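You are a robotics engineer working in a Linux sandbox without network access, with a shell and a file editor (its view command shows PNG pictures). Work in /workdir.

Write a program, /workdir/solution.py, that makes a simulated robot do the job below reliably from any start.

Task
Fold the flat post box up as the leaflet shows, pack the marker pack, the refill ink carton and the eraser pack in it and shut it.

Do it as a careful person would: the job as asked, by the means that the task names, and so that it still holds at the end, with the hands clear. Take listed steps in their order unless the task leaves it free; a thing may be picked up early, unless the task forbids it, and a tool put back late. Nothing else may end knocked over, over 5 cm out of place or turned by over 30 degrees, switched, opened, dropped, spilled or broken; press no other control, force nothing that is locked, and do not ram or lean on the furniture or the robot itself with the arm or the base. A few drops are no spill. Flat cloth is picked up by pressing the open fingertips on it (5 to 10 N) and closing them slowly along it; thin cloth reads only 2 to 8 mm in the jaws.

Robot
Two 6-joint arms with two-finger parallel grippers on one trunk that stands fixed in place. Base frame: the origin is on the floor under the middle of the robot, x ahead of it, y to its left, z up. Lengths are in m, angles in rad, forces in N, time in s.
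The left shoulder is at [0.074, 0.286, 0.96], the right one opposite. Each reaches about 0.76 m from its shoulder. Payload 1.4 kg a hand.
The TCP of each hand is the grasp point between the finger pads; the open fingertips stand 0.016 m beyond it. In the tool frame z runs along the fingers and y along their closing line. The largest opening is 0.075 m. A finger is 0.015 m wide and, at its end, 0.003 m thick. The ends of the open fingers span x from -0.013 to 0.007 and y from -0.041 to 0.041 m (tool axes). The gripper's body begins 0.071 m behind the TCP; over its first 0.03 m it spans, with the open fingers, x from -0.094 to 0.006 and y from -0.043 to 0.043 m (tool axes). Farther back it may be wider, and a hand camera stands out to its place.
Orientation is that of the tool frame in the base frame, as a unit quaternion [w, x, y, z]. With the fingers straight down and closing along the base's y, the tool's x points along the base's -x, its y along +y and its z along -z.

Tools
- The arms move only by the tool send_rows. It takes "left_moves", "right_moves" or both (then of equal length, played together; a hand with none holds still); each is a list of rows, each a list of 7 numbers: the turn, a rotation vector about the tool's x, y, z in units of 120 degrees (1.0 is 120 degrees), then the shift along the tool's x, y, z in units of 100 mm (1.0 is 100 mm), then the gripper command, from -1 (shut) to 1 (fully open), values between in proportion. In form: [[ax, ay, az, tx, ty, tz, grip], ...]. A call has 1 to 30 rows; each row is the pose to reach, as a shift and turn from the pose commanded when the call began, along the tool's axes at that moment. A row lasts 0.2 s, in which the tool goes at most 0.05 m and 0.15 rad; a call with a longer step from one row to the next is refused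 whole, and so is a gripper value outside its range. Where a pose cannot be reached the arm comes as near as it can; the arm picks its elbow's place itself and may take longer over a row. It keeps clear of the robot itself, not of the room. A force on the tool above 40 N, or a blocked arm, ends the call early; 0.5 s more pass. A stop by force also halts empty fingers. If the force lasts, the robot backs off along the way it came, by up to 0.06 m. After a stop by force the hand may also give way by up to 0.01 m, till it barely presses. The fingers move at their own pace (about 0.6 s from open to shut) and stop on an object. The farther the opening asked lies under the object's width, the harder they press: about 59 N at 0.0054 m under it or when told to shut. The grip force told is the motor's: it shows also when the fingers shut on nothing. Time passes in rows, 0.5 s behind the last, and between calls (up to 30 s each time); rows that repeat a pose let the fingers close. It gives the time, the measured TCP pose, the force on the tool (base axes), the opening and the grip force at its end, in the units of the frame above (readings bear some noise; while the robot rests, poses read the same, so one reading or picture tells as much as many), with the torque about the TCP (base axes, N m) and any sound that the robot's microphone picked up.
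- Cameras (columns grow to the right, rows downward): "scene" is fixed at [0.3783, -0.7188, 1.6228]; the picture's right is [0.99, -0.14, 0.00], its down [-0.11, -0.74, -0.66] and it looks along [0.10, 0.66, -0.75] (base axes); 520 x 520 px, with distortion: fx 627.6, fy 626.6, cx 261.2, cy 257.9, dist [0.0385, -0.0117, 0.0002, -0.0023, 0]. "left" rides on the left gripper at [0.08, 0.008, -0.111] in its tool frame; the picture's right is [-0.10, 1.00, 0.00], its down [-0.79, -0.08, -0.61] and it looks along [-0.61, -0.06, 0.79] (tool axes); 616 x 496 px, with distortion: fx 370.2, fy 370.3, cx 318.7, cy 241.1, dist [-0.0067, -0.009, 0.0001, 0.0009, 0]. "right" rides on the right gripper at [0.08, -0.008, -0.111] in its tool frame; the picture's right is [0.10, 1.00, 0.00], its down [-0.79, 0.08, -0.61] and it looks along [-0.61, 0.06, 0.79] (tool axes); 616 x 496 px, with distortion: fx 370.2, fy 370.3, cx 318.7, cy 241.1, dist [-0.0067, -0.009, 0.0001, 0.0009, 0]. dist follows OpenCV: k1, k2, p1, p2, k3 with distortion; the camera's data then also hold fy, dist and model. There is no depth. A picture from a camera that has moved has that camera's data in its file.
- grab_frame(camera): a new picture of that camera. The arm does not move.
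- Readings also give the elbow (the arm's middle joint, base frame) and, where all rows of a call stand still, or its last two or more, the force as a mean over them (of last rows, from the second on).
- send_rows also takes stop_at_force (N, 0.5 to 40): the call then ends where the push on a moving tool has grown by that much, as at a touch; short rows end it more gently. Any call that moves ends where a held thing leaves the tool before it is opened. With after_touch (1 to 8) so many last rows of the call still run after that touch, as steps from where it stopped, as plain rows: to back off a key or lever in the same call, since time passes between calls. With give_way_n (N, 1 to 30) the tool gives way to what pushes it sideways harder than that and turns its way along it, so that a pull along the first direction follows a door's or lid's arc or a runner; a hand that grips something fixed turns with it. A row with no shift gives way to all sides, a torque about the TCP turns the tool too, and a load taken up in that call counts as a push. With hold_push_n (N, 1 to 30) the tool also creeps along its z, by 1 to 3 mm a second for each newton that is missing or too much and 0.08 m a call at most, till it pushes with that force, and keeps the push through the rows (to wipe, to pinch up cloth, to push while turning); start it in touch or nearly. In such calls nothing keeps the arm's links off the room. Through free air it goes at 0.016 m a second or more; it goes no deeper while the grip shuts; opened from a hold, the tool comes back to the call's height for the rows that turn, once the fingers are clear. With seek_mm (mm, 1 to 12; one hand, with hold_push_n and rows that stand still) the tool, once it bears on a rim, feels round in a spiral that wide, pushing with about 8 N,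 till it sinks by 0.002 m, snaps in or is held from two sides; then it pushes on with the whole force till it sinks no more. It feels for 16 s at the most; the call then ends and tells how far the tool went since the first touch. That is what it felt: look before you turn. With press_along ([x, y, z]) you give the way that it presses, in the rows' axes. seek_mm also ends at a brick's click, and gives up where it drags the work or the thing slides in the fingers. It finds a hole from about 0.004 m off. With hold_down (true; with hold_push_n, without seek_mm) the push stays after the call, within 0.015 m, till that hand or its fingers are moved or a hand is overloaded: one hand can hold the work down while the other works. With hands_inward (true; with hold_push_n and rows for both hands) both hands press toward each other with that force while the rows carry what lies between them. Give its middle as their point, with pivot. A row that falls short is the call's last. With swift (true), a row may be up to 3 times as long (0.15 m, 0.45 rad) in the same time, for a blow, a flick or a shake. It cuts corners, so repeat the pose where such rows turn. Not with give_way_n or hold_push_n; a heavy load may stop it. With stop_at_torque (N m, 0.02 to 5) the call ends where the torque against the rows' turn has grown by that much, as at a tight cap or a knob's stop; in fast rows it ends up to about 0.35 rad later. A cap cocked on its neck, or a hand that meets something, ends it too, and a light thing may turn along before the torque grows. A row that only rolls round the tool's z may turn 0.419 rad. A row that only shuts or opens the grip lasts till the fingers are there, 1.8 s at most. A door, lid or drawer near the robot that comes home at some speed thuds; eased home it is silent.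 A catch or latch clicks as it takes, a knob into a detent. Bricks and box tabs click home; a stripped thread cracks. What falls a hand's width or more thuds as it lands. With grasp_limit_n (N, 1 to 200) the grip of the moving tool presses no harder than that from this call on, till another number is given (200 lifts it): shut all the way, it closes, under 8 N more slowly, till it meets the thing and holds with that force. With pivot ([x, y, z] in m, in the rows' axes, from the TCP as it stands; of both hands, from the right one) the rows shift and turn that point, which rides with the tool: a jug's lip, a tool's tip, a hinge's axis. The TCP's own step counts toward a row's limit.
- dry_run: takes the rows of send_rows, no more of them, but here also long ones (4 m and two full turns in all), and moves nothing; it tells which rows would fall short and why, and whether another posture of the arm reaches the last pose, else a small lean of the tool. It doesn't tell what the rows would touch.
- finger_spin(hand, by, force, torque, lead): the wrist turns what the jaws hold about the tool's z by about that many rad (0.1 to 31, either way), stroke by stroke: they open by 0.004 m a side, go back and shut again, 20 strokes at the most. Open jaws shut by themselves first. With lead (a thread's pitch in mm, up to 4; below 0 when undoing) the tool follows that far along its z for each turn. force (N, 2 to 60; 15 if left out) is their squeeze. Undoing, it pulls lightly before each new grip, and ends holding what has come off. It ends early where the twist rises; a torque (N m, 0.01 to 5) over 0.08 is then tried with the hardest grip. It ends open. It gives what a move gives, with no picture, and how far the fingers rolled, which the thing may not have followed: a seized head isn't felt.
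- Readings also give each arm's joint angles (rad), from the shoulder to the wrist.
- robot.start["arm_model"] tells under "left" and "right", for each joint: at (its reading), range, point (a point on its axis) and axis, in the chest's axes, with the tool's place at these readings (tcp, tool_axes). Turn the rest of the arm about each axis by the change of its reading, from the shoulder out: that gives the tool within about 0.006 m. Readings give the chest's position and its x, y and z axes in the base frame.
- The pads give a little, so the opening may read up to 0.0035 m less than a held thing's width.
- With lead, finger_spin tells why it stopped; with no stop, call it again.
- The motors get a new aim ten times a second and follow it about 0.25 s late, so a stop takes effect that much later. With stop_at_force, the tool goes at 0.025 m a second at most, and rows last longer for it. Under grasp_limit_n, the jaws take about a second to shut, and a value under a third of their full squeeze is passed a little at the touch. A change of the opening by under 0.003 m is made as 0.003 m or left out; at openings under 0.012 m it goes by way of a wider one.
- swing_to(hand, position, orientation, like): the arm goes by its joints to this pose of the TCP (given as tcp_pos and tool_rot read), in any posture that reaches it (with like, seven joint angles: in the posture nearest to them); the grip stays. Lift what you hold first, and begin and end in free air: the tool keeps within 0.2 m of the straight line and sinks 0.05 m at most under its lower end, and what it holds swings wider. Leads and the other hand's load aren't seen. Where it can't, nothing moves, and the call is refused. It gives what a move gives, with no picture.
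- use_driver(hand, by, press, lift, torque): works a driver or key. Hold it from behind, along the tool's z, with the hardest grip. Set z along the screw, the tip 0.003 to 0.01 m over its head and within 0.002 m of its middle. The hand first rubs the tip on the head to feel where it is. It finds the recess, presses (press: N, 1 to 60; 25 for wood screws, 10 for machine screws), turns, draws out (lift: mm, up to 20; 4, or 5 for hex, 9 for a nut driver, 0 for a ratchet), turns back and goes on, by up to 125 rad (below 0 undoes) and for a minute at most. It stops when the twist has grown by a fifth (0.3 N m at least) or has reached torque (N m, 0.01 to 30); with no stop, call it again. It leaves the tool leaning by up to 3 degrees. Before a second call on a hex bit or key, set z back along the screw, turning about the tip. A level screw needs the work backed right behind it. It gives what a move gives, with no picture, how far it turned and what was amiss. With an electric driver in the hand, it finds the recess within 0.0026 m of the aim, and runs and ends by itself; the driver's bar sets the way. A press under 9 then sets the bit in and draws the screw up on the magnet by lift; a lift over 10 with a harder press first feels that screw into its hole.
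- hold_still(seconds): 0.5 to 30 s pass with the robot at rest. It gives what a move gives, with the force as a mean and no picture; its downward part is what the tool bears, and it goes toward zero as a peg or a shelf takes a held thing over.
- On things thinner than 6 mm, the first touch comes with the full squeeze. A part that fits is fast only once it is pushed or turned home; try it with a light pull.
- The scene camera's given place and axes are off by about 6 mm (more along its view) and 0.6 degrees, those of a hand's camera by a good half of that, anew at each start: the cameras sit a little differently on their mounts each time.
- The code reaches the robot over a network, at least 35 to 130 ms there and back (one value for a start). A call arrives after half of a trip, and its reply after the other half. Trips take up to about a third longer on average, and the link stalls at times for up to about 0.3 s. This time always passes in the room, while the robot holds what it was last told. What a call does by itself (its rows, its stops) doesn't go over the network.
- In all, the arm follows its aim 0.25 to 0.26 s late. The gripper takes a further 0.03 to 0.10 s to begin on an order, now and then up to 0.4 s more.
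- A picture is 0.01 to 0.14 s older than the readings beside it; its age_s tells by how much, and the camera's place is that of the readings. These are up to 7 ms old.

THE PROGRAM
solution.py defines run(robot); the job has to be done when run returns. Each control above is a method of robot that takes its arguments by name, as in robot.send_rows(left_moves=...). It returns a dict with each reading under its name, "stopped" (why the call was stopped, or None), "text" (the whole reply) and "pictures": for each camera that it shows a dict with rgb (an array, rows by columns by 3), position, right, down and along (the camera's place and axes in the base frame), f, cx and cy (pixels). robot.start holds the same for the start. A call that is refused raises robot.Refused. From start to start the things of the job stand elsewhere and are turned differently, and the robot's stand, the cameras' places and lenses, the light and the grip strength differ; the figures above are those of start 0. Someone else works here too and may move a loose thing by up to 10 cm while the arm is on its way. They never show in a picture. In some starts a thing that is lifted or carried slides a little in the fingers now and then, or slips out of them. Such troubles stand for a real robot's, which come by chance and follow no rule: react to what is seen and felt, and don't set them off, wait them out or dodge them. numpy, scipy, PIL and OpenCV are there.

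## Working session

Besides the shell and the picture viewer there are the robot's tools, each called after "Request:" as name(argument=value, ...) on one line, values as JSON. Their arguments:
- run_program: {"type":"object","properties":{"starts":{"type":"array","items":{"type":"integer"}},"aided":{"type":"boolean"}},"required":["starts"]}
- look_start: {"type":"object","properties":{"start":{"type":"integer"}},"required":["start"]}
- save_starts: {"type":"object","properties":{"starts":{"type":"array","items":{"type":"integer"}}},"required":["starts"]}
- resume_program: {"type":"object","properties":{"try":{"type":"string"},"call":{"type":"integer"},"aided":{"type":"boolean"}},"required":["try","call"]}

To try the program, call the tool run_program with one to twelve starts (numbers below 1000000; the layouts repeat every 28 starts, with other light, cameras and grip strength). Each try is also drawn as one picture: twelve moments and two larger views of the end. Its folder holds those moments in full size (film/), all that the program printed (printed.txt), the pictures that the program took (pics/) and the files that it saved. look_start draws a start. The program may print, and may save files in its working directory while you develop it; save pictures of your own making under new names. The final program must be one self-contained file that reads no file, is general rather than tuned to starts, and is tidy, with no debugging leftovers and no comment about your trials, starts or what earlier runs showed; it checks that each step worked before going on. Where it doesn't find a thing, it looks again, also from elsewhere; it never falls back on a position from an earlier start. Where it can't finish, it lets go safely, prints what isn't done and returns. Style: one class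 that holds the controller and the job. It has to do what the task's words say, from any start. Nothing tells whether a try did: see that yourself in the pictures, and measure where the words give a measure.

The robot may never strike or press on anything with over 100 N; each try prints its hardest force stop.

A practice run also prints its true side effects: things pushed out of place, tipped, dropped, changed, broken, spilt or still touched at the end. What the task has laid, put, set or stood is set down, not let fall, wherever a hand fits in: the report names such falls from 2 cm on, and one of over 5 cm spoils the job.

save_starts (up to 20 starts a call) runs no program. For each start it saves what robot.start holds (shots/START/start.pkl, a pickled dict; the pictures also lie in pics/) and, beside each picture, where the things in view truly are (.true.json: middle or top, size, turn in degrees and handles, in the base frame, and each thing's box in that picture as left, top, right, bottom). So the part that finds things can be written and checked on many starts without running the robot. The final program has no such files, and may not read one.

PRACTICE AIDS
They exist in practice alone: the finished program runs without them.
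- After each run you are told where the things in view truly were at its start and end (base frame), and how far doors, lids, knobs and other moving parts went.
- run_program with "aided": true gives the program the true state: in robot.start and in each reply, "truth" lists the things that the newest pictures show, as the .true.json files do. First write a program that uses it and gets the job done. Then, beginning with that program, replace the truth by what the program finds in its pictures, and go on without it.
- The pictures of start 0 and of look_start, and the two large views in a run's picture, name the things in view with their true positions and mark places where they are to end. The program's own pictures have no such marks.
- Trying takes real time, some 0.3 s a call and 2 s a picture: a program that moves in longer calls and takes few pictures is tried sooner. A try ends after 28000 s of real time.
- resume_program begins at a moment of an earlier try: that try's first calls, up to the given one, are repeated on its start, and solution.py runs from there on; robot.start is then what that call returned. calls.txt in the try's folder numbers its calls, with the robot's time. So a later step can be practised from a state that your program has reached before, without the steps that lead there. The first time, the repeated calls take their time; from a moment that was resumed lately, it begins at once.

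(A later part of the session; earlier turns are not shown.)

```bash
cd /workdir && cat src/c_zplan.py src/d_fold.py; cat dev/dbg.py dev/mk.sh dev/lg.sh dev/tail.py dev/x.py dev/y.py dev/y_roll.py dev/mock.py dev/show.py dev/ed.py dev/lib.py
```

```text
    # ------------------------------------------------------------ choosing how and where

    def ease(self, hand, poses, opening):
        """Room to the joints' limits and to things for each row of tool poses, and the arm's balls."""
        errors = self.state[ERRORS[hand]]
        margin, balls = arm_balls(hand, pose(p=(*-errors[6:8], 0)) @ poses, opening, np.radians(errors[:6]))
        balls[..., :2] += errors[6:8]
        return np.minimum(300 * margin - 10, self.clearance(balls)).min(-1), balls

    def leeway(self, hand, boxes, strokes):
        """How much room an arm has for the strokes, for each pose of the box, and its balls."""
        path = sum(strokes.values(), [])
        keys = [shifted(path[0], UP * HOVER)]
        for T, effort in path:
            if all(np.abs(T - key)[:3].max(0) @ [40, 40, 40, 1] > 15 for key, _ in keys):
                keys.append((T, effort))
        poses = boxes[:, None] @ np.array([T for T, _ in keys])
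        ease, balls = self.ease(hand, poses, max(effort[0] for _, effort in keys))
        pressed = np.array([T[:, 3] for T, effort in path if effort[3] < -8] + [[0, 0, 0, 1]])
        borne = self.room(np.einsum("nij,kj->nki", boxes, pressed))[0].min(1)
        return np.minimum(ease, borne - 10), balls

    def best_way(self, ways, place, spare=10, kept=None):
        """The cheapest of the ways that can be done at that place, and a hold for the other hand."""
        box, rated = on_table(*place)[None], []
        for way in ways:
            leeway, balls = self.leeway(way.hand, box, way.strokes)
            if leeway[0] > spare and not (kept and (kept.hand == way.hand or kept.point not in way.holds)):
                rated.append((way.cost - min(leeway[0], 50) / 50, len(rated), way, balls[0]))
        for _, _, way, balls in sorted(rated):
            if not way.holds:
                return way, None
            holds = [kept] if kept else [Hold(OTHER[way.hand], point, R) for point in way.holds for R in HOLDING]
            poses = box @ np.array([[pose(R, np.r_[point, z] - TIP * R[:, 2]) for z in (0, 70)] for _, point, R in holds])
            ease, helper = self.ease(OTHER[way.hand], poses, 0)
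            standing = self.box_balls(box[0])
            leeway = np.min([ease, self.room(poses[:, 0, :3, 3])[0] - 10,
                             gap(helper[:, 0], standing[standing[:, 2] > TABLE + 10]) + 17], 0)
            for i in np.flatnonzero(leeway > spare):
                leeway[i] = min(leeway[i], gap(helper[i, 0], balls.reshape(-1, 4)) - 10)
            i = np.argmax(np.minimum(leeway, 45) - 40 * poses[:, 0, 2, 2] * (leeway > spare))
            if leeway[i] > spare:
                return way, holds[i]
        return None, None

    def footing(self, boxes):
        """How far the box stays from the things on the table, and its base from the table's edge."""
        points = self.box_balls(np.eye(4))[::2]
        edge, low, _ = self.room(np.einsum("nij,kj->nki", boxes, points))
        return np.minimum(low.min(1), edge[:, (np.abs(points[:, :2]) < [64, 94]).all(1)].min(1) + 10)

    def rated_places(self, ways, later=()):
        """Places of the box where one of the ways can be done, the handiest first."""
        x, y, heading = self.state[PLACE]
        places = np.array([(a, b, heading + turn) for a in range(200, 601, 25) for b in range(-150, 501, 25)
                           for turn in range(-120, 121, 12)], float)
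        boxes = np.array([on_table(*place) for place in places])
        footing = self.footing(boxes)
        cost = (np.hypot(places[:, 0] - x, places[:, 1] - y) / 400 + np.abs(places[:, 2] - heading) / 120
                - np.minimum(footing, 40) / 40 + np.where(footing > 15, 0, np.inf))
        for step, options in enumerate([ways, *later]):
            open_ = np.flatnonzero(np.isfinite(cost))
            least = np.full(len(open_), 2.0 if step else np.inf)
            for way in options:
                leeway = self.leeway(way.hand, boxes[open_], way.strokes)[0]
                least = np.where(leeway > 18, np.minimum(least, way.cost + 2 - np.minimum(leeway, 50) / 25), least)
            cost[open_] += least * 0.7 ** step
        return places[np.argsort(cost)[:np.isfinite(cost).sum()]]

    def handle_for(self, place):
        """A way to take the box to that place, and the poses it passes through."""
        boxes = np.array([on_table(*p) for p in np.linspace(self.state[PLACE], place, 9)])
        footing = self.footing(boxes)
        if footing.min() < min(footing[0] - 3, 10):
            return None, None
        ways = [Way(which, hand, gripping(np.array([0, 91.5 * s, 28]), stance(heading, pitch)), pitch / 30)
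                for which, s in SIDE.items() if self.angle(which + " side") > 70
                for hand in SIDE for heading in (0, 180) for pitch in (0, 30)]
        leeways = [self.leeway(way.hand, boxes, way.strokes)[0].min() for way in ways]
        if max(leeways, default=0) < 10:
            return None, None
        return ways[np.argmax([min(room, 50) / 25 - way.cost - 9 * (room < 10) for way, room in zip(ways, leeways)])], boxes

    def approach(self, hand, strokes, height=None):
        """Hovers over the start of the strokes and looks where the box lies."""
        hover = shifted(next(iter(strokes.values()))[0], UP * (height or HOVER))
        self.travel(hand, hover)
        self.look(hand)
        self.move({hand: [hover]}, step=6)
        self.settle(hand)

    def carry(self, way, boxes):
        """Slides the box through these poses."""
        hand, strokes = way.hand, way.strokes
        self.park(OTHER[hand])
        self.approach(hand, strokes)
        held = shifted(strokes["grip"][-1], 3 * UP)
        self.move({hand: strokes["grip"] + [held] + [(inv(self.box) @ box @ held[0], held[1]) for box in boxes[1:]]}, step=18)
        self.expect_place(6, (*boxes[-1, :2, 3], turn_of(boxes[-1])[2]))
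        self.move({hand: strokes["grip"][-1:] + strokes["release"]}, step=18)
        self.look(hand)

    def prepare(self, ways, later=()):
        """Moves the box if it must, sets the helping hand on it and hovers with the working one."""
        way, hold = self.best_way(ways, self.state[PLACE], 3, self.hold) if self.hold else (None, None)
        for _ in range(0 if way else 4):
            self.let_go()
            way, hold = self.best_way(ways, self.state[PLACE])
            if way:
                break
            for place in self.rated_places(ways, later)[:400]:
                handle, boxes = self.handle_for(place)
                if handle and self.best_way(ways, place, 18)[0]:
                    self.log("carry to", place, handle.hand)
                    self.carry(handle, boxes)
                    break
            else:
                break
        if not way:
            raise RuntimeError("found no place where the arms reach the box")
        self.log("way", way.name, way.hand, next(iter(way.strokes.values()))[0][0][:3, 2], hold and hold[1], hold and hold[2][:, 2])
        if not hold:
            self.park(OTHER[way.hand])
        elif not self.hold:
            self.park(way.hand)
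            self.hold, strokes = hold, pressing(*hold[1:], way.press)
            self.approach(hold.hand, strokes, 65)
            self.move({hold.hand: strokes["press"]}, step=9)
            self.expect_place()
        self.approach(way.hand, way.strokes)
        return way[:3]

    def work(self, hand, path, step=12.0):
        """Moves one hand while the other, if it holds the blank, leans against its push."""
        paths = {hand: path}
        if self.hold:
            helper = self.hold.hand
            T, down = inv(self.box) @ self.true_pose(helper, self.joints[helper]), self.effort[helper][3] * UP
            paths[helper] = [(T, aim(T[:3, :3], UP, 0, down - [0.4, 0.4, 0] * push[1:4])[1]) for _, push in path]
        return self.move(paths, step)

    def let_go(self):
        """Takes the helping hand off the blank."""
        if self.hold:
            self.move({self.hold.hand: pressing(*self.hold[1:], 0)["release"]}, step=20)
            self.hold = None
            self.expect_place()

    def perform(self, hand, strokes):
        """Runs the strokes from the hover and leaves the hand in free air. Returns whether there was no stop."""
        through = self.move({hand: [shifted(next(iter(strokes.values()))[0], 6 * UP)]})
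        for key, path in strokes.items():
            through = through and self.work(hand, path, PACE.get(key, 12))
            if key == "bend":
                through = through and self.insist(hand, 3)
            self.tell(key, hand, cam=hand)
        if not through:
            here = self.tool(hand), self.effort[hand]
            self.move({hand: [shifted(here, UP * height, max(self.opening(hand), 30)) for height in (4, 4, 60)]})
        self.settle(hand)
        return through


    # ------------------------------------------------------------ folding

    def flat_ways(self, name):
        hinge, axis, out, _ = hinge_line(name, 0)
        heading = np.degrees(np.arctan2(axis[1], axis[0]))
        over, force, alongs, across, inside = {
            "side": (158, 4, (-35, 0, 35), 40, (70, 105)), "wing": (158, 4, (0, 15), 35, (70, 105)),
            "flap": (172, 5.5, (-50, 0, 50), 65, (45, 65)), "front": (96, 3.5, (-20, 20), 50, (70,)),
            "back": (100, 3, (-50, 0, 50), 50, (70, 90))}[name.split()[-1]]
        holds = [tuple(hinge + axis * a - out * i)[:2] for a in (-across, 0, across) for i in inside]
        return [Way(name, hand, bending(name, along, stance(heading + flip, pitch), self.angle(name), over, force),
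                    pitch / 100 + abs(along) / 200, holds, 22)
                for hand, flip, pitch, along in product(SIDE, (0, 180), (12, 28), alongs)]

    def fold_flat(self, name, hand, strokes):
        self.perform(hand, strokes)
        self.expect(name, 80, 20)
        self.expect_place(8)
        self.look(hand)

    def ear_ways(self, name):
        which, end, _ = name.split()
        holds = [(u, v) for u in ((85, 150, 205) if end == "front" else (-85, -145)) for v in (-60, 0, 60)]
        return [Way(name, hand, swinging(which, end, stance(heading, pitch), self.angle(name)), pitch / 50, holds, 10)
                for hand in SIDE for heading in (0, 180) for pitch in (0, 15)]

    def fold_ear(self, name, hand, strokes):
        self.perform(hand, strokes)
        self.expect(name, 85, 12)
        self.expect(PANELS[name][0], spread=5)
        self.expect_place()
        self.look(hand)

    def fold(self, names, least, ways_for, act):
        """Works on these hinges till each rests at that angle at least."""
        for _ in range(len(names) + 3):
            options = [ways_for(name) for name in names if self.angle(name) < least]
            if not options:
                return
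            act(*self.prepare(sum(options, []), options))
        raise RuntimeError("could not fold " + ", ".join(name for name in names if self.angle(name) < least))

import pickle, copy, glob, time
np.set_printoptions(precision=1, suppress=True, linewidth=200)
TN={'inner wall':'inner','wall top':'top','front wall':'front','back wall':'back','left lid wing':'left wing','right lid wing':'right wing','lid flap':'flap'}
SH=lambda n:''.join(w[0] for w in n.split()) if ' ' in n else n
def true_state(truth):
    T={TN.get(t['name'][14:],t['name'][14:]):t for t in truth if t['name'].startswith('flat post box')}; ang={k:t['now'] for k,t in T.items() if k in HINGES}
    if '' not in T: return None,ang
    b=T['']; PP=panel_poses([ang.get(h,0) for h in HINGES]); A=[[0,0,1.4]]; Q=[np.array(b['centre'])*1000]
    for k in ang:
        if 'ear' not in k and 'wing' not in k and all(h in ang for h in HINGES if carries(h,k)): A.append(apply(PP[NAMES.index(k)],PANELS[k][1])); Q.append(np.array(T[k]['pivot'])*1000)
    A,Q=np.array(A),np.array(Q); a,q=A-A.mean(0),Q-Q.mean(0); y=np.radians(b['yaw']+90)
    yaw=np.degrees(np.arctan2((a[:,0]*q[:,1]-a[:,1]*q[:,0]).sum()+3000*np.sin(y),(a[:,:2]*q[:,:2]).sum()+3000*np.cos(y))); p=Q.mean(0)-rot(UP,yaw)@A.mean(0); ang['tilt']=b['tilt']
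    return np.array([p[0],p[1],yaw]),ang
class Tap:
    """counts calls, keeps the truth"""
    def __init__(s,robot,b): s.r=robot; s.b=b; s.start=robot.start; s.Refused=getattr(robot,'Refused',KeyError)
    def __getattr__(s,k):
        def f(**a):
            r=getattr(s.r,k)(**a); s.b.n+=1; s.b.took(r)
            ex=[l[:110] for l in r.get('text','').split('\n') if l and (not l.startswith(('left','right','chest','time:')) or 'reach' in l)]
            if k_ok(k) and ex: s.b.log('  ##',s.b.n,ex)
            return r
        k_ok=lambda k:k!='grab_frame'
        return f
class Dev(BoxPacker):
    KEEP=None; clicks=0; told={}; cheat=False; quiet=False
    def __init__(s,robot):
        s.n=0; s.tp=None; s.ta={}; s.truth=None; s.f=open('log.txt','w'); s.rec=open('rec.pkl','wb'); s.sf=open('state.pkl','wb'); st=robot.start
        if st['time']>0.5:
            s.robot=Tap(robot,s); s.reading=st
            for f in sorted(glob.glob('/workdir/runs/*/state.pkl'))[::-1]:
                S=[x for x in loadall(f) if 'q' in x and abs(x['time']-st['time'])<8 and max(np.abs(s.read_joints(h)-x['q'][h]).max() for h in SIDE)<.006]
                if S: x=min(S[::-1],key=lambda x:round(abs(x['time']-st['time']),1)); s.__dict__.update(x['vars']); s.n=len([l for l in open(f[:-9]+'calls.txt') if float(l.split()[1])<=st['time']+.01]) if 'pictures' in st else s.n; s.log('resumed',f[14:-10],s.n); break
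            else: raise Exception('NO STATE')
        else: BoxPacker.__init__(s,Tap(robot,s))
        s.took(st)
    def vars(s): return {k:v for k,v in s.__dict__.items() if k not in('robot','reading','f','rec','sf','truth')}
    def mark(s): pickle.dump(dict(time=s.reading['time'],q={h:s.read_joints(h) for h in SIDE},vars=s.vars()),s.sf); s.sf.flush()
    def log(s,*a): print(*a,file=s.f,flush=True)
    def took(s,r):
        if r.get('truth'):
            s.truth=r['truth']; p,a=true_state(r['truth']); s.ta.update(a); s.fresh=a
            if p is not None: s.tp=p
    def play(s,tracks):
        r=BoxPacker.play(s,tracks); s.mark(); return r
    def grab(s,camera):
        p=BoxPacker.grab(s,camera); q=dict(p); q['rgb']=cv2.imencode('.png',p['rgb'])[1]
        pickle.dump(dict(n=s.n,pic=q,truth=s.truth,vars=s.vars(),reading={k:v for k,v in s.reading.items() if k not in('pictures','arm_model','truth')}),s.rec); s.rec.flush(); return p
    def fit(s,p):
        sd0=np.sqrt(np.diag(s.doubt))[FOLDS]; s.match=0; ok=BoxPacker.fit(s,p); sd=np.sqrt(np.diag(s.doubt))[FOLDS]; fr=getattr(s,'fresh',{})
        e=s.state[PLACE]-s.tp if s.tp is not None else s.state[PLACE].copy(); e[2]=wrap(e[2])
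        txt=' '.join('%s=%.0f%s%s'%(SH(h),s.angle(h),'?' if d>4 else '','(%.0f)'%fr[h] if h in fr else '') for h,d0,d in zip(HINGES,sd0,sd) if d0>4 or abs(s.angle(h)-fr.get(h,s.angle(h)))>5)
        if not s.quiet or not ok or txt or np.abs(e).max()>3: s.log(s.n,'look',p['camera'][0],'%.2f'%s.match,'' if ok else 'FAILED',e,txt)
        if s.cheat:
            for h in HINGES:
                if h in fr and abs(s.angle(h)-fr[h])>4: s.expect(h,fr[h],1)
            if np.abs(e).max()>4: s.expect_place(1,s.tp)
        s.mark(); return ok
    def tell(s,tag='',*hands,cam='scene'):
        if cam: s.grab(cam)
        o=[]
        for h in hands: o+=[h[0],apply(inv(on_table(*s.tp))@s.box@s.tool(h),[0,0,TIP]),'F',(np.array(s.reading[h+'_force'])@s.box[:3,:3]).round().astype(int),'w%.0f/%.0fN'%(s.opening(h),s.reading[h+'_grip_force'])]
        s.log(s.n,tag,*o,s.tp.round(),' '.join('%s=%.0f'%(SH(k),v) for k,v in s.ta.items() if abs(v-s.told.get(k,0))>1.5)); s.told=dict(s.ta)
def loadall(f):
    out=[]; f=open(f,'rb')
    while 1:
        try: out.append(pickle.load(f))
        except Exception: return out
def begin(robot,edge=290,leaflet=760):
    b=Dev(robot); b.cheat=True; b.quiet=True
    if b.n==0:
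        G=np.dstack(np.meshgrid(*[np.arange(n) for n in MAP_SIZE],indexing='ij'))*CELL+MAP_CORNER
        m=[t for t in b.truth if t['name'] in('marker pack','eraser pack')]; c=np.mean([t['centre'] for t in m],0)[:2]*1000
        d=np.linalg.norm(np.maximum(np.abs((G-c)@rot(UP,m[0]['yaw'])[:2,:2])-[105,135],0),axis=-1); tall=np.maximum(leaflet-G[...,0],0)
        b.ground=np.dstack([G[...,0]-edge,np.minimum(d,tall),tall])
        b.expect_place(8,b.tp); [b.look(c) for c in ('scene','left')]
    return b
def stage(b,names,ways,do):
    names=list(names)
    while names:
        W=[ways(n) for n in names]; name,hand,st=b.prepare(sum(W,[]),W); b.log(b.n,'==',name); do(name,hand,st); names.remove(name)
def steps(b,h,tag,path,cam='scene',each=False):
    for p in ([[w] for w in path] if each else [path]): b.move({h:p}); b.tell(tag,h,cam=cam)
import builtins, traceback
Hold.__module__='builtins'; builtins.Hold=Hold
cd /workdir; cat src/*.py dev/dbg.py dev/$1 dev/tail.py > solution.py
cd /workdir; date +%T; cat $(ls -d runs/* | tail -1)/log.txt | sed -E 's/np.float64//g; s/ +/ /g; s/\[ /[/g'

_run=run
def run(robot):
    try: _run(robot)
    except Exception as e:
        with open('log.txt','a') as f: print('CRASH',repr(e)[:300],[(t.name,t.lineno) for t in traceback.extract_tb(e.__traceback__)][-5:],file=f)
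def run(robot):
    b=begin(robot)
    b.fold(['left side','right side'],80,b.flat_ways,b.fold_flat)
    b.fold([h for h in HINGES if 'ear' in h],70,b.ear_ways,b.fold_ear)
    _,h,S=b.prepare(b.front_ways('front'))
    b.tell('ready',h)
def run(robot):
    b=begin(robot)
    for k in ('front','top','inner'): b.expect(k,b.ta[k],1)
    b.fold(['flap','left wing','right wing'],80,b.flat_ways,b.fold_flat)
    b.let_go(); b.tell('end')
def run(robot):
    b=begin(robot); h='right'
    hd=90 if b.tool(h)[1,0]<0 else -90; R=stance(hd,30)
    def W(front,top,inner,op,f=0,u=-154,d=(0,0,0)):
        return with_finger(R,U,on_panel('inner',(u,-10,0),front=front,top=top,inner=inner)+d,op,rot(V,front+top+inner)@UP*f)
    def go(tag,path,step=8): b.work(h,path,step); b.tell(tag,h,cam=h)
    b.move({h:[W(40,31,22,60,d=(-20,0,30))]}); b.settle(h)
    go('in',[W(40,31,22,60,d=(-20,0,0)),W(40,31,22,60,d=(-4,0,0)),W(70,35,25,60,2,d=(-3,0,0))])
    go('a',[W(88,45,35,70,4)])
    go('b',[W(89,60,55,70,6)])
    go('c',[W(89,85,62,34,6)])
    go('d',[W(90,90,75,22,3)])
    e=np.array([-58,-10,14.])
    for op in (14,10,6,0): go('e',[aim(R,e,op,-4*UP,lead=7)]*2)
    go('f',[aim(R,e,0,-12*UP,lead=7)]*2)
    go('g',[aim(R,e,30,lead=7)]*2+[aim(R,e+60*UP,30,lead=7)]); b.tell('end',h)
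"""mock.py start | mock.py run call : kinematic stand-in; catches crashes, long rows and reach problems offline"""
import sys,os,json,pickle,glob
exec(compile(open('/workdir/solution.py').read(),'solution.py','exec'))
class Mock:
    class Refused(Exception): pass
    def __init__(s,n):
        s.start=pickle.load(open(f'/workdir/shots/{n%28}/start.pkl','rb')); s.start['truth']=json.load(open(f'/workdir/shots/{n%28}/pics/000_scene.true.json'))['things']
        s.T={h:forward(h,np.delete(s.start[h+'_joint angles'],2))[0] for h in SIDE}; s.g={h:.075 for h in SIDE}; s.n=0; s.rows=0
    def state(s):
        r={k:v for k,v in s.start.items() if k not in('arm_model','truth','pictures')}; s.n+=1; r['stopped']=None
        for h in SIDE: r[h+'_gripper_width']=s.g[h]; r[h+'_joint angles']=list(np.insert(solve(h,s.T[h])[0],2,0))
        return r
    def send_rows(s,**k):
        for h in SIDE:
            T0=s.T[h]; bad=None
            for row in k.get(h+'_moves',[]):
                T=T0@pose(rot(row[:3],120),np.array(row[3:6])*100); D=inv(s.T[h])@T
                if np.linalg.norm(D[:3,3])>50 or np.linalg.norm(turn_of(D))>8.59: raise s.Refused('long row')
                if solve(h,T)[1]<0.01: bad=solve(h,T)[0].round(2).tolist()
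                s.T[h]=T; s.g[h]=(row[6]+1)*.0375
            if bad: print('call',s.n+1,h,'at limit',bad)
        s.rows+=max(len(k.get(h+'_moves',[])) for h in SIDE)
        g=gap(*[arm_balls(h,s.T[h],s.g[h]*1000)[1] for h in SIDE])
        if g<15: print('call',s.n+1,'arms gap',round(g))
        return s.state()
    def hold_still(s,seconds): return s.state()
def mock_look(b,camera):
    b.doubt[:17]=0; b.doubt[:,:17]=0
    for h in HINGES:
        if b.angle(h)==25: b.expect(h,35,0)
    return True
Dev.look=mock_look; Dev.grab=lambda *a:None; Dev.tell=lambda *a,**k:None; Dev.mark=lambda s:None; Dev.calibrate=lambda *a:None
if __name__=='__main__':
    os.makedirs('/tmp/mock',exist_ok=True); os.chdir('/tmp/mock')
    if len(sys.argv)>2:
        f=glob.glob('/workdir/runs/%s*/state.pkl'%sys.argv[1])[0]; m=Mock(int(f.split('start')[1].split('/')[0])); S=[x for x in loadall(f) if x['vars']['n']<=int(sys.argv[2])][-1]
        m.T={h:forward(h,S['q'][h])[0] for h in SIDE}; m.start=dict(m.state(),time=S['time']); m.n=S['vars']['n']
    else: m=Mock(int(sys.argv[1]))
    run(m); print(open('log.txt').read()[-1500:],'mock ok',m.n,'calls',m.rows/5,'s')
"""show.py run n [n ...] : tiles recorded pictures (n+ : with overlay before the fit) into v/a.png"""
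exec(open('/workdir/dev/lib.py').read())
def recs(run):
    run=sorted(glob.glob('/workdir/runs/%s*'%(run if run!='-' else '')))[-1]; return {r['n']:r for r in loadall(run+'/rec.pkl')}
def revive(r):
    b=BoxPacker.__new__(BoxPacker); b.__dict__.update(copy.deepcopy(r['vars'])); b.reading=r['reading']; return b,dict(r['pic'],rgb=cv2.imdecode(r['pic']['rgb'],1))
if __name__=='__main__' and sys.argv[0].endswith('show.py'):
    P=recs(sys.argv[1]); ims=[]
    if len(sys.argv)<3: print(*['%d%s'%(n,r['pic']['camera'][0]) for n,r in P.items()])
    for a in sys.argv[2:]:
        b,p=revive(P[int(a.rstrip('+f'))])
        if a[-1]=='f': b.fit(p)
        ims.append(overlay(b,p) if a[-1] in '+f' else p['rgb'])
    if ims: tile(ims,2 if len(ims)<5 else 3,(616,496) if len(ims)<3 else (462,372))
def sub(f,*pairs):
    f='/workdir/'+f; s=open(f).read()
    for a,b in zip(pairs[::2],pairs[1::2]):
        assert a in s,(f,a); s=s.replace(a,b)
    open(f,'w').write(s)
def put(f,text):
    """replaces (or appends) the functions/methods defined in text"""
    import re
    f='/workdir/'+f; s=open(f).read(); text=text.strip('\n')+'\n'; ind=re.match(' *',text).group()
    for part in re.split(r'(?m)^(?=%sdef )'%ind,text)[1:]:
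        name=re.match(r' *def (\w+)',part).group(1); part=part.rstrip('\n')+'\n'; gap='\n' if ind else '\n\n'
        m=re.search(r'(?m)^%sdef %s\(.*\n(?:\n*%s .*\n)*'%(ind,name,ind),s)
        s=s[:m.start()]+part+s[m.end():] if m else s.rstrip('\n')+'\n'+gap+part+gap
    open(f,'w').write(s)
def drop(f,*names):
    import re
    f='/workdir/'+f; s=open(f).read()
    for name in names:
        m=re.search(r'(?m)^( *)def %s\(.*\n(?:\n*\1 .*\n)*\n*'%name,s); s=s[:m.start()]+s[m.end():]
    open(f,'w').write(s)
"""offline helpers: loads src/*.py and dbg.py"""
import glob,pickle,sys,os,json,time
for _f in sorted(glob.glob('/workdir/src/*.py')): pass
exec(''.join(open(f).read() for f in sorted(glob.glob('/workdir/src/*.py'))))
exec(open('/workdir/dev/dbg.py').read())
class Still:
    def __init__(s,n): s.start=pickle.load(open(f'/workdir/shots/{n%28}/start.pkl','rb'))
def overlay(b,p,scale=1):
    im=p['rgb'].copy(); C=b.camera_pose(p); m=b.unhidden(p,C); im[m==0]//=2; im=cv2.resize(im,None,fx=scale,fy=scale,interpolation=cv2.INTER_CUBIC)
    for x in project(p,C,visible_cuts(b.box@panel_poses(b.state[FOLDS]),C[:3,3])[0]):
        x=((x+.5)*scale-1).round().astype(int)
        if 0<=x[0]<im.shape[1]-1 and 0<=x[1]<im.shape[0]-1: im[x[1]:x[1]+2,x[0]:x[0]+2]=(255,0,255)
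    return im
def tile(ims,n=2,size=(616,496)):
    ims=[cv2.resize(i,size,interpolation=cv2.INTER_AREA) for i in ims]; n=min(n,len(ims))
    while len(ims)%n: ims.append(ims[0]*0)
    cv2.imwrite('/workdir/v/a.png',np.vstack([np.hstack(ims[i:i+n]) for i in range(0,len(ims),n)])[...,::-1])
if os.path.exists('/workdir/v/a.png'): os.remove('/workdir/v/a.png')
def state(run,n=9999):
    x=[x for x in loadall(sorted(glob.glob('/workdir/runs/%s*/state.pkl'%run))[-1]) if x['vars']['n']<=n][-1]
    b=BoxPacker.__new__(BoxPacker); b.__dict__.update(x['vars']); b.log=print; return b
```

View /workdir/start0/pics/000_scene.png

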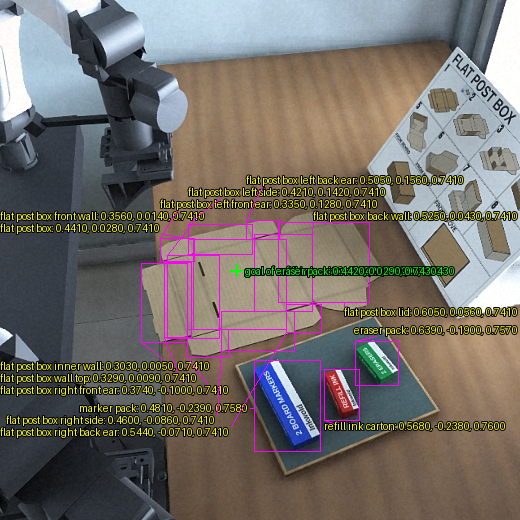

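```bash
cd /workdir && sed -E 's/np.float64//g; s/ +/ /g; s/\[ /[/g' runs/035*/log.txt | head -60; echo; sed -E 's/np.float64//g; s/ +/ /g; s/\[ /[/g' runs/044*/log.txt | head -70
```

```text
2 look l 0.86 [4.5 -0. 0.2] 
way left side left [0.2 -0.1 -1. ] ((-40.0), (-13.5)) [0.6 0.1 -0.8]
9 look l 0.85 [3.4 -3.7 0.4] 
15 lift l [4.4 95.3 27. ] F [5 9 -2] w61/6N [441. 29. 10.] ls=26
17 look l 0.85 [4.5 -2.5 0.7] ls=7(7)
way left side left [0.2 -0.1 -1. ] ((-40.0), (-13.5)) [0.6 0.1 -0.8]
23 bend l [4.1 52.8 27.9] F [-8 8 11] w26/2N [441. 29. 10.] lfe=-7 ls=138 lbe=-7
25 over l [3.3 50.7 26. ] F [-3 5 14] w26/1N [441. 29. 10.] lfe=-16 ls=143 lbe=-16
27 over l [3.3 49.4 24.7] F [-3 6 18] w26/1N [441. 29. 10.] lfe=-26 ls=146 lbe=-26
29 over l [1.7 48.1 21.8] F [0 7 20] w27/2N [442. 29. 10.] lfe=-39 ls=150 lbe=-39
31 look l 0.85 [0.5 -0.9 0.4] ls=82(84) lfe=-10?(-22) lbe=-10?(-22)
carry to [400. 100. 10.1] left
way right side right [0.2 0.1 -1. ] ((-40.0), (13.5)) [0.2 -0.4 -0.9]
45 look r 0.86 [-5.1 0.3 0.4] 
51 lift r [1.8 -98. 25.3] F [6 -10 -1] w61/5N [400. 99. 9.] lfe=-22 ls=84 rs=23 lbe=-22
53 look r 0.85 [-3.4 -1. 0.1] rs=6(6)
way right side right [0.2 0.1 -1. ] ((-40.0), (13.5)) [0.2 -0.4 -0.9]
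55 look r 0.86 [-3.7 -0.9 0.2] 
59 bend r [-0.4 -49.1 30.6] F [-8 -9 8] w26/1N [400. 99. 9.] lfe=-22 rfe=-7 ls=84 rs=138 lbe=-22 rbe=-7
61 over r [-1.5 -46.9 27.4] F [-10 -9 14] w26/1N [400. 99. 9.] lfe=-22 rfe=-17 ls=84 rs=143 lbe=-22 rbe=-17
63 over r [-1.2 -46. 26. ] F [-8 -9 14] w26/1N [400. 99. 10.] lfe=-22 rfe=-25 ls=84 rs=146 lbe=-22 rbe=-25
65 over r [-1.8 -44.7 24.7] F [-5 -7 16] w26/0N [400. 99. 10.] lfe=-22 rfe=-33 ls=84 rs=148 lbe=-22 rbe=-33
67 look r 0.86 [-3.3 -0.2 -0.1] rs=81(83) rfe=-10?(-15) rbe=-10?(-15)
way left front ear left [-0.2 -0.1 -1. ] (85, -60) [0.4 0.2 -0.9]
72 look r 0.83 [-4.4 2.1 0.1] 
81 ear l [-10. 82.7 29.1] F [3 -3 -2] w0/45N [401. 99. 10.] lfe=-22 rfe=-15 ls=84 rs=83 lbe=-22 rbe=-15
83 look l 0.75 [-1.2 -1. -0.2] ls=85(84) lfe=88(-22)
way left front ear left [-0.2 -0.1 -1. ] (85, -60) [0.4 0.2 -0.9]
89 ear l [-8.7 81.8 30.6] F [3 -2 -2] w0/45N [401. 99. 10.] lfe=-22 rfe=-15 ls=84 rs=83 lbe=-22 rbe=-15
91 look l 0.75 [-0.4 -0.7 -0.1] ls=85(84) lfe=89(-22)
way left front ear left [-0.2 -0.1 -1. ] (85, -60) [0.4 0.2 -0.9]
97 ear l [-8.6 82.6 30.3] F [4 -2 -2] w0/45N [401. 99. 10.] lfe=-22 rfe=-15 ls=84 rs=83 lbe=-22 rbe=-15
99 look l 0.76 [-0.3 -1.2 -0.2] ls=85(84) lfe=88(-22)
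way left front ear left [-0.2 -0.1 -1. ] (85, -60) [0.4 0.2 -0.9]
105 ear l [-9.3 83.2 29.5] F [1 -1 -2] w0/46N [401. 99. 10.] lfe=-22 rfe=-15 ls=84 rs=83 lbe=-22 rbe=-15
107 look l 0.75 [0.1 -0.7 -0.3] ls=85(84) lfe=89(-22)
way left front ear left [-0.2 -0.1 -1. ] (85, -60) [0.4 0.2 -0.9]
113 ear l [-8.2 82.5 29.9] F [3 -3 -2] w0/41N [401. 99. 10.] lfe=-22 rfe=-15 ls=84 rs=83 lbe=-22 rbe=-15
115 look l 0.72 [-0.1 -1. -0.4] ls=85(84) lfe=85?(-22)
way left front ear left [-0.2 -0.1 -1. ] (85, -60) [0.4 0.2 -0.9]
121 ear l [-7.1 81.6 30.1] F [3 -3 -3] w0/43N [401. 99. 10.] lfe=-22 rfe=-15 ls=84 rs=83 lbe=-22 rbe=-15
123 look l 0.75 [-0.5 -1.1 -0.4] ls=85(84) lfe=89(-22)
way left front ear left [-0.2 -0.1 -1. ] (85, -60) [0.4 0.2 -0.9]
129 ear l [-8.6 82.5 30.1] F [3 -2 -2] w0/45N [402. 99. 10.] lfe=-22 rfe=-15 ls=84 rs=83 lbe=-22 rbe=-15
131 look l 0.76 [-0.2 -1.2 -0.4] ls=85(84) lfe=88(-22)
way left front ear left [-0.2 -0.1 -1. ] (85, -60) [0.4 0.2 -0.9]
137 ear l [-9.3 82.7 29.7] F [2 -3 -2] w0/45N [402. 99. 10.] lfe=-22 rfe=-15 ls=84 rs=83 lbe=-22 rbe=-15
139 look l 0.76 [-0.1 -1.1 -0.3] ls=86(84) lfe=88(-22)
way left front ear left [-0.2 -0.1 -1. ] (85, -60) [0.4 0.2 -0.9]
145 ear l [-6.9 82.8 30.8] F [3 -2 -2] w0/42N [402. 99. 10.] lfe=-22 rfe=-15 ls=84 rs=83 lbe=-22 rbe=-15
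147 look l 0.76 [-0.1 -0.9 -0.4] ls=85(84) lfe=88(-22)
way left front ear left [-0.2 -0.1 -1. ] (85, -60) [0.4 0.2 -0.9]
153 ear l [-6.2 81.9 30.9] F [3 -2 -2] w0/46N [402. 99. 10.] lfe=-22 rfe=-15 ls=84 rs=83 lbe=-22 rbe=-15
155 look l 0.76 [-0.1 -0.8 -0.3] ls=86(84) lfe=89(-22)
way left front ear left [-0.2 -0.1 -1. ] (85, -60) [0.4 0.2 -0.9]
161 ear l [-8.8 82.1 30.5] F [4 -3 -2] w0/43N [402. 99. 10.] lfe=-22 rfe=-15 ls=84 rs=83 lbe=-22 rbe=-15
163 look l 0.76 [-0. -0.7 -0.4] ls=86(84) lfe=88(-22)
way left front ear left [-0.2 -0.1 -1. ] (85, -60) [0.4 0.2 -0.9]
169 ear l [-7.6 82.5 30.3] F [3 -1 -2] w0/45N [402. 99. 10.] lfe=-22 rfe=-15 ls=84 rs=83 lbe=-22 rbe=-15
171 look l 0.75 [0. -0.8 -0.4] ls=85(84) lfe=89(-22)

resumed 043_start0 223
carry to [425. 125. 102.8] left
227 look l 0.74 [-3.7 1.3 0. ] 
way flap left [-0.1 -0.2 -1. ] ((157.8), (65.0)) [0.4 -0.4 -0.8]
244 prise l [219.4 -43.1 8.7] F [-1 4 3] w60/0N [423. 137. 99.] 
246 lift l [163.9 -48.8 36.4] F [1 1 -3] w60/0N [423. 137. 99.] 
251 bend l [167.5 -38.6 4.6] F [0 -3 6] w26/0N [423. 137. 99.] 
253 release l [202.7 -43.3 84. ] F [-1 0 -3] w26/0N [423. 137. 99.] 
254 look l 0.73 [-1.5 1.5 0.4] flap=32(0)
carry to [425. 100. 99.3] left
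259 look l 0.76 [-4. 1.3 0.3] 
263 look l 0.77 [-3.8 -0.3 0.3] 
way right wing left [0.2 0.1 -1. ] ((140.0), (18.200000000000003)) [0.6 -0.1 -0.8]
276 prise l [180.8 -102. 6.5] F [0 2 0] w60/0N [434. 104. 99.] 
278 lift l [178.6 -94. 10.9] F [0 -5 -4] w60/3N [434. 104. 99.] rw=11
283 bend l [182.6 -28.8 6.4] F [1 -6 -1] w26/0N [434. 104. 99.] rw=0
285 release l [181.7 -79.7 82.5] F [0 -1 -2] w31/0N [434. 104. 99.] 
286 look l 0.86 [-2.7 2.6 -0.3] rw=1(0)
way flap left [-0.1 -0.2 -1. ] ((157.8), (65.0)) [0.4 -0.4 -0.8]
290 look r 0.81 [-4.7 0.8 -0.3] 
299 prise l [220.5 -43.4 9.5] F [-2 3 0] w60/0N [430. 117. 95.] 
301 lift l [160.6 -49.4 38. ] F [1 -1 -3] w60/0N [430. 117. 95.] 
306 bend l [166.2 -38. 5.8] F [1 1 7] w26/0N [430. 117. 95.] 
308 release l [202.4 -44.1 85. ] F [-1 1 -3] w26/0N [430. 117. 95.] 
309 look l 0.73 [-0.3 0.8 0.9] flap=29(0)
carry to [425. 100. 95.5] left
314 look l 0.77 [-3.5 1.1 0.3] 
318 look l 0.76 [-3.4 -0.2 0.1] 
way flap left [-0.1 -0.2 -1. ] ((157.8), (65.0)) [0.4 -0.4 -0.8]
323 look r 0.81 [-3.5 -0.1 0. ] 
332 prise l [228.7 -40.5 8.2] F [-2 5 2] w60/0N [425. 112. 91.] 
334 lift l [160.1 -48.6 35.1] F [1 -1 -3] w60/0N [425. 112. 91.] 
339 bend l [166.7 -37.1 5.7] F [0 -1 8] w26/0N [425. 112. 91.] 
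341 release l [202.7 -43.7 84.5] F [1 -1 -3] w26/0N [425. 112. 91.] 
342 look l 0.75 [-0.4 -0.2 0.9] flap=29(0)
carry to [425. 100. 104.1] left
347 look l 0.75 [-3.4 1.4 0.3] 
351 look l 0.77 [-3.4 -0.4 0.1] 
way right wing left [0.2 0.1 -1. ] ((140.0), (18.200000000000003)) [0.6 -0.1 -0.8]
364 prise l [181.2 -103.6 7.3] F [1 6 0] w60/0N [430. 100. 104.] 
366 lift l [178.7 -94.7 11.4] F [0 -8 -4] w60/2N [430. 100. 104.] rw=9
371 bend l [183.1 -30.3 6.7] F [0 -4 -1] w26/0N [430. 100. 104.] rw=0
373 release l [181.1 -82.2 83.5] F [0 2 -2] w32/0N [430. 100. 104.] 
374 look l 0.86 [-2.3 2. -0.2] rw=1(0)
way right wing left [0.2 0.1 -1. ] ((140.0), (18.200000000000003)) [0.6 -0.1 -0.8]
381 prise l [183. -103.8 7.1] F [0 4 0] w60/0N [431. 101. 104.] 
383 lift l [181.1 -94.3 11.3] F [-1 -14 -5] w60/3N [431. 101. 104.] rw=10
388 bend l [184. -30.3 7. ] F [0 -5 -1] w26/0N [431. 101. 104.] rw=0
390 release l [181.9 -81.7 83.9] F [0 0 -2] w31/0N [431. 101. 104.] 
391 look l 0.86 [-2. 2.6 -0. ] rw=1(0)
CRASH RuntimeError('could not fold flap, left wing, right wing') [('run', 1136), ('run', 1131), ('fold', 1041)]
```

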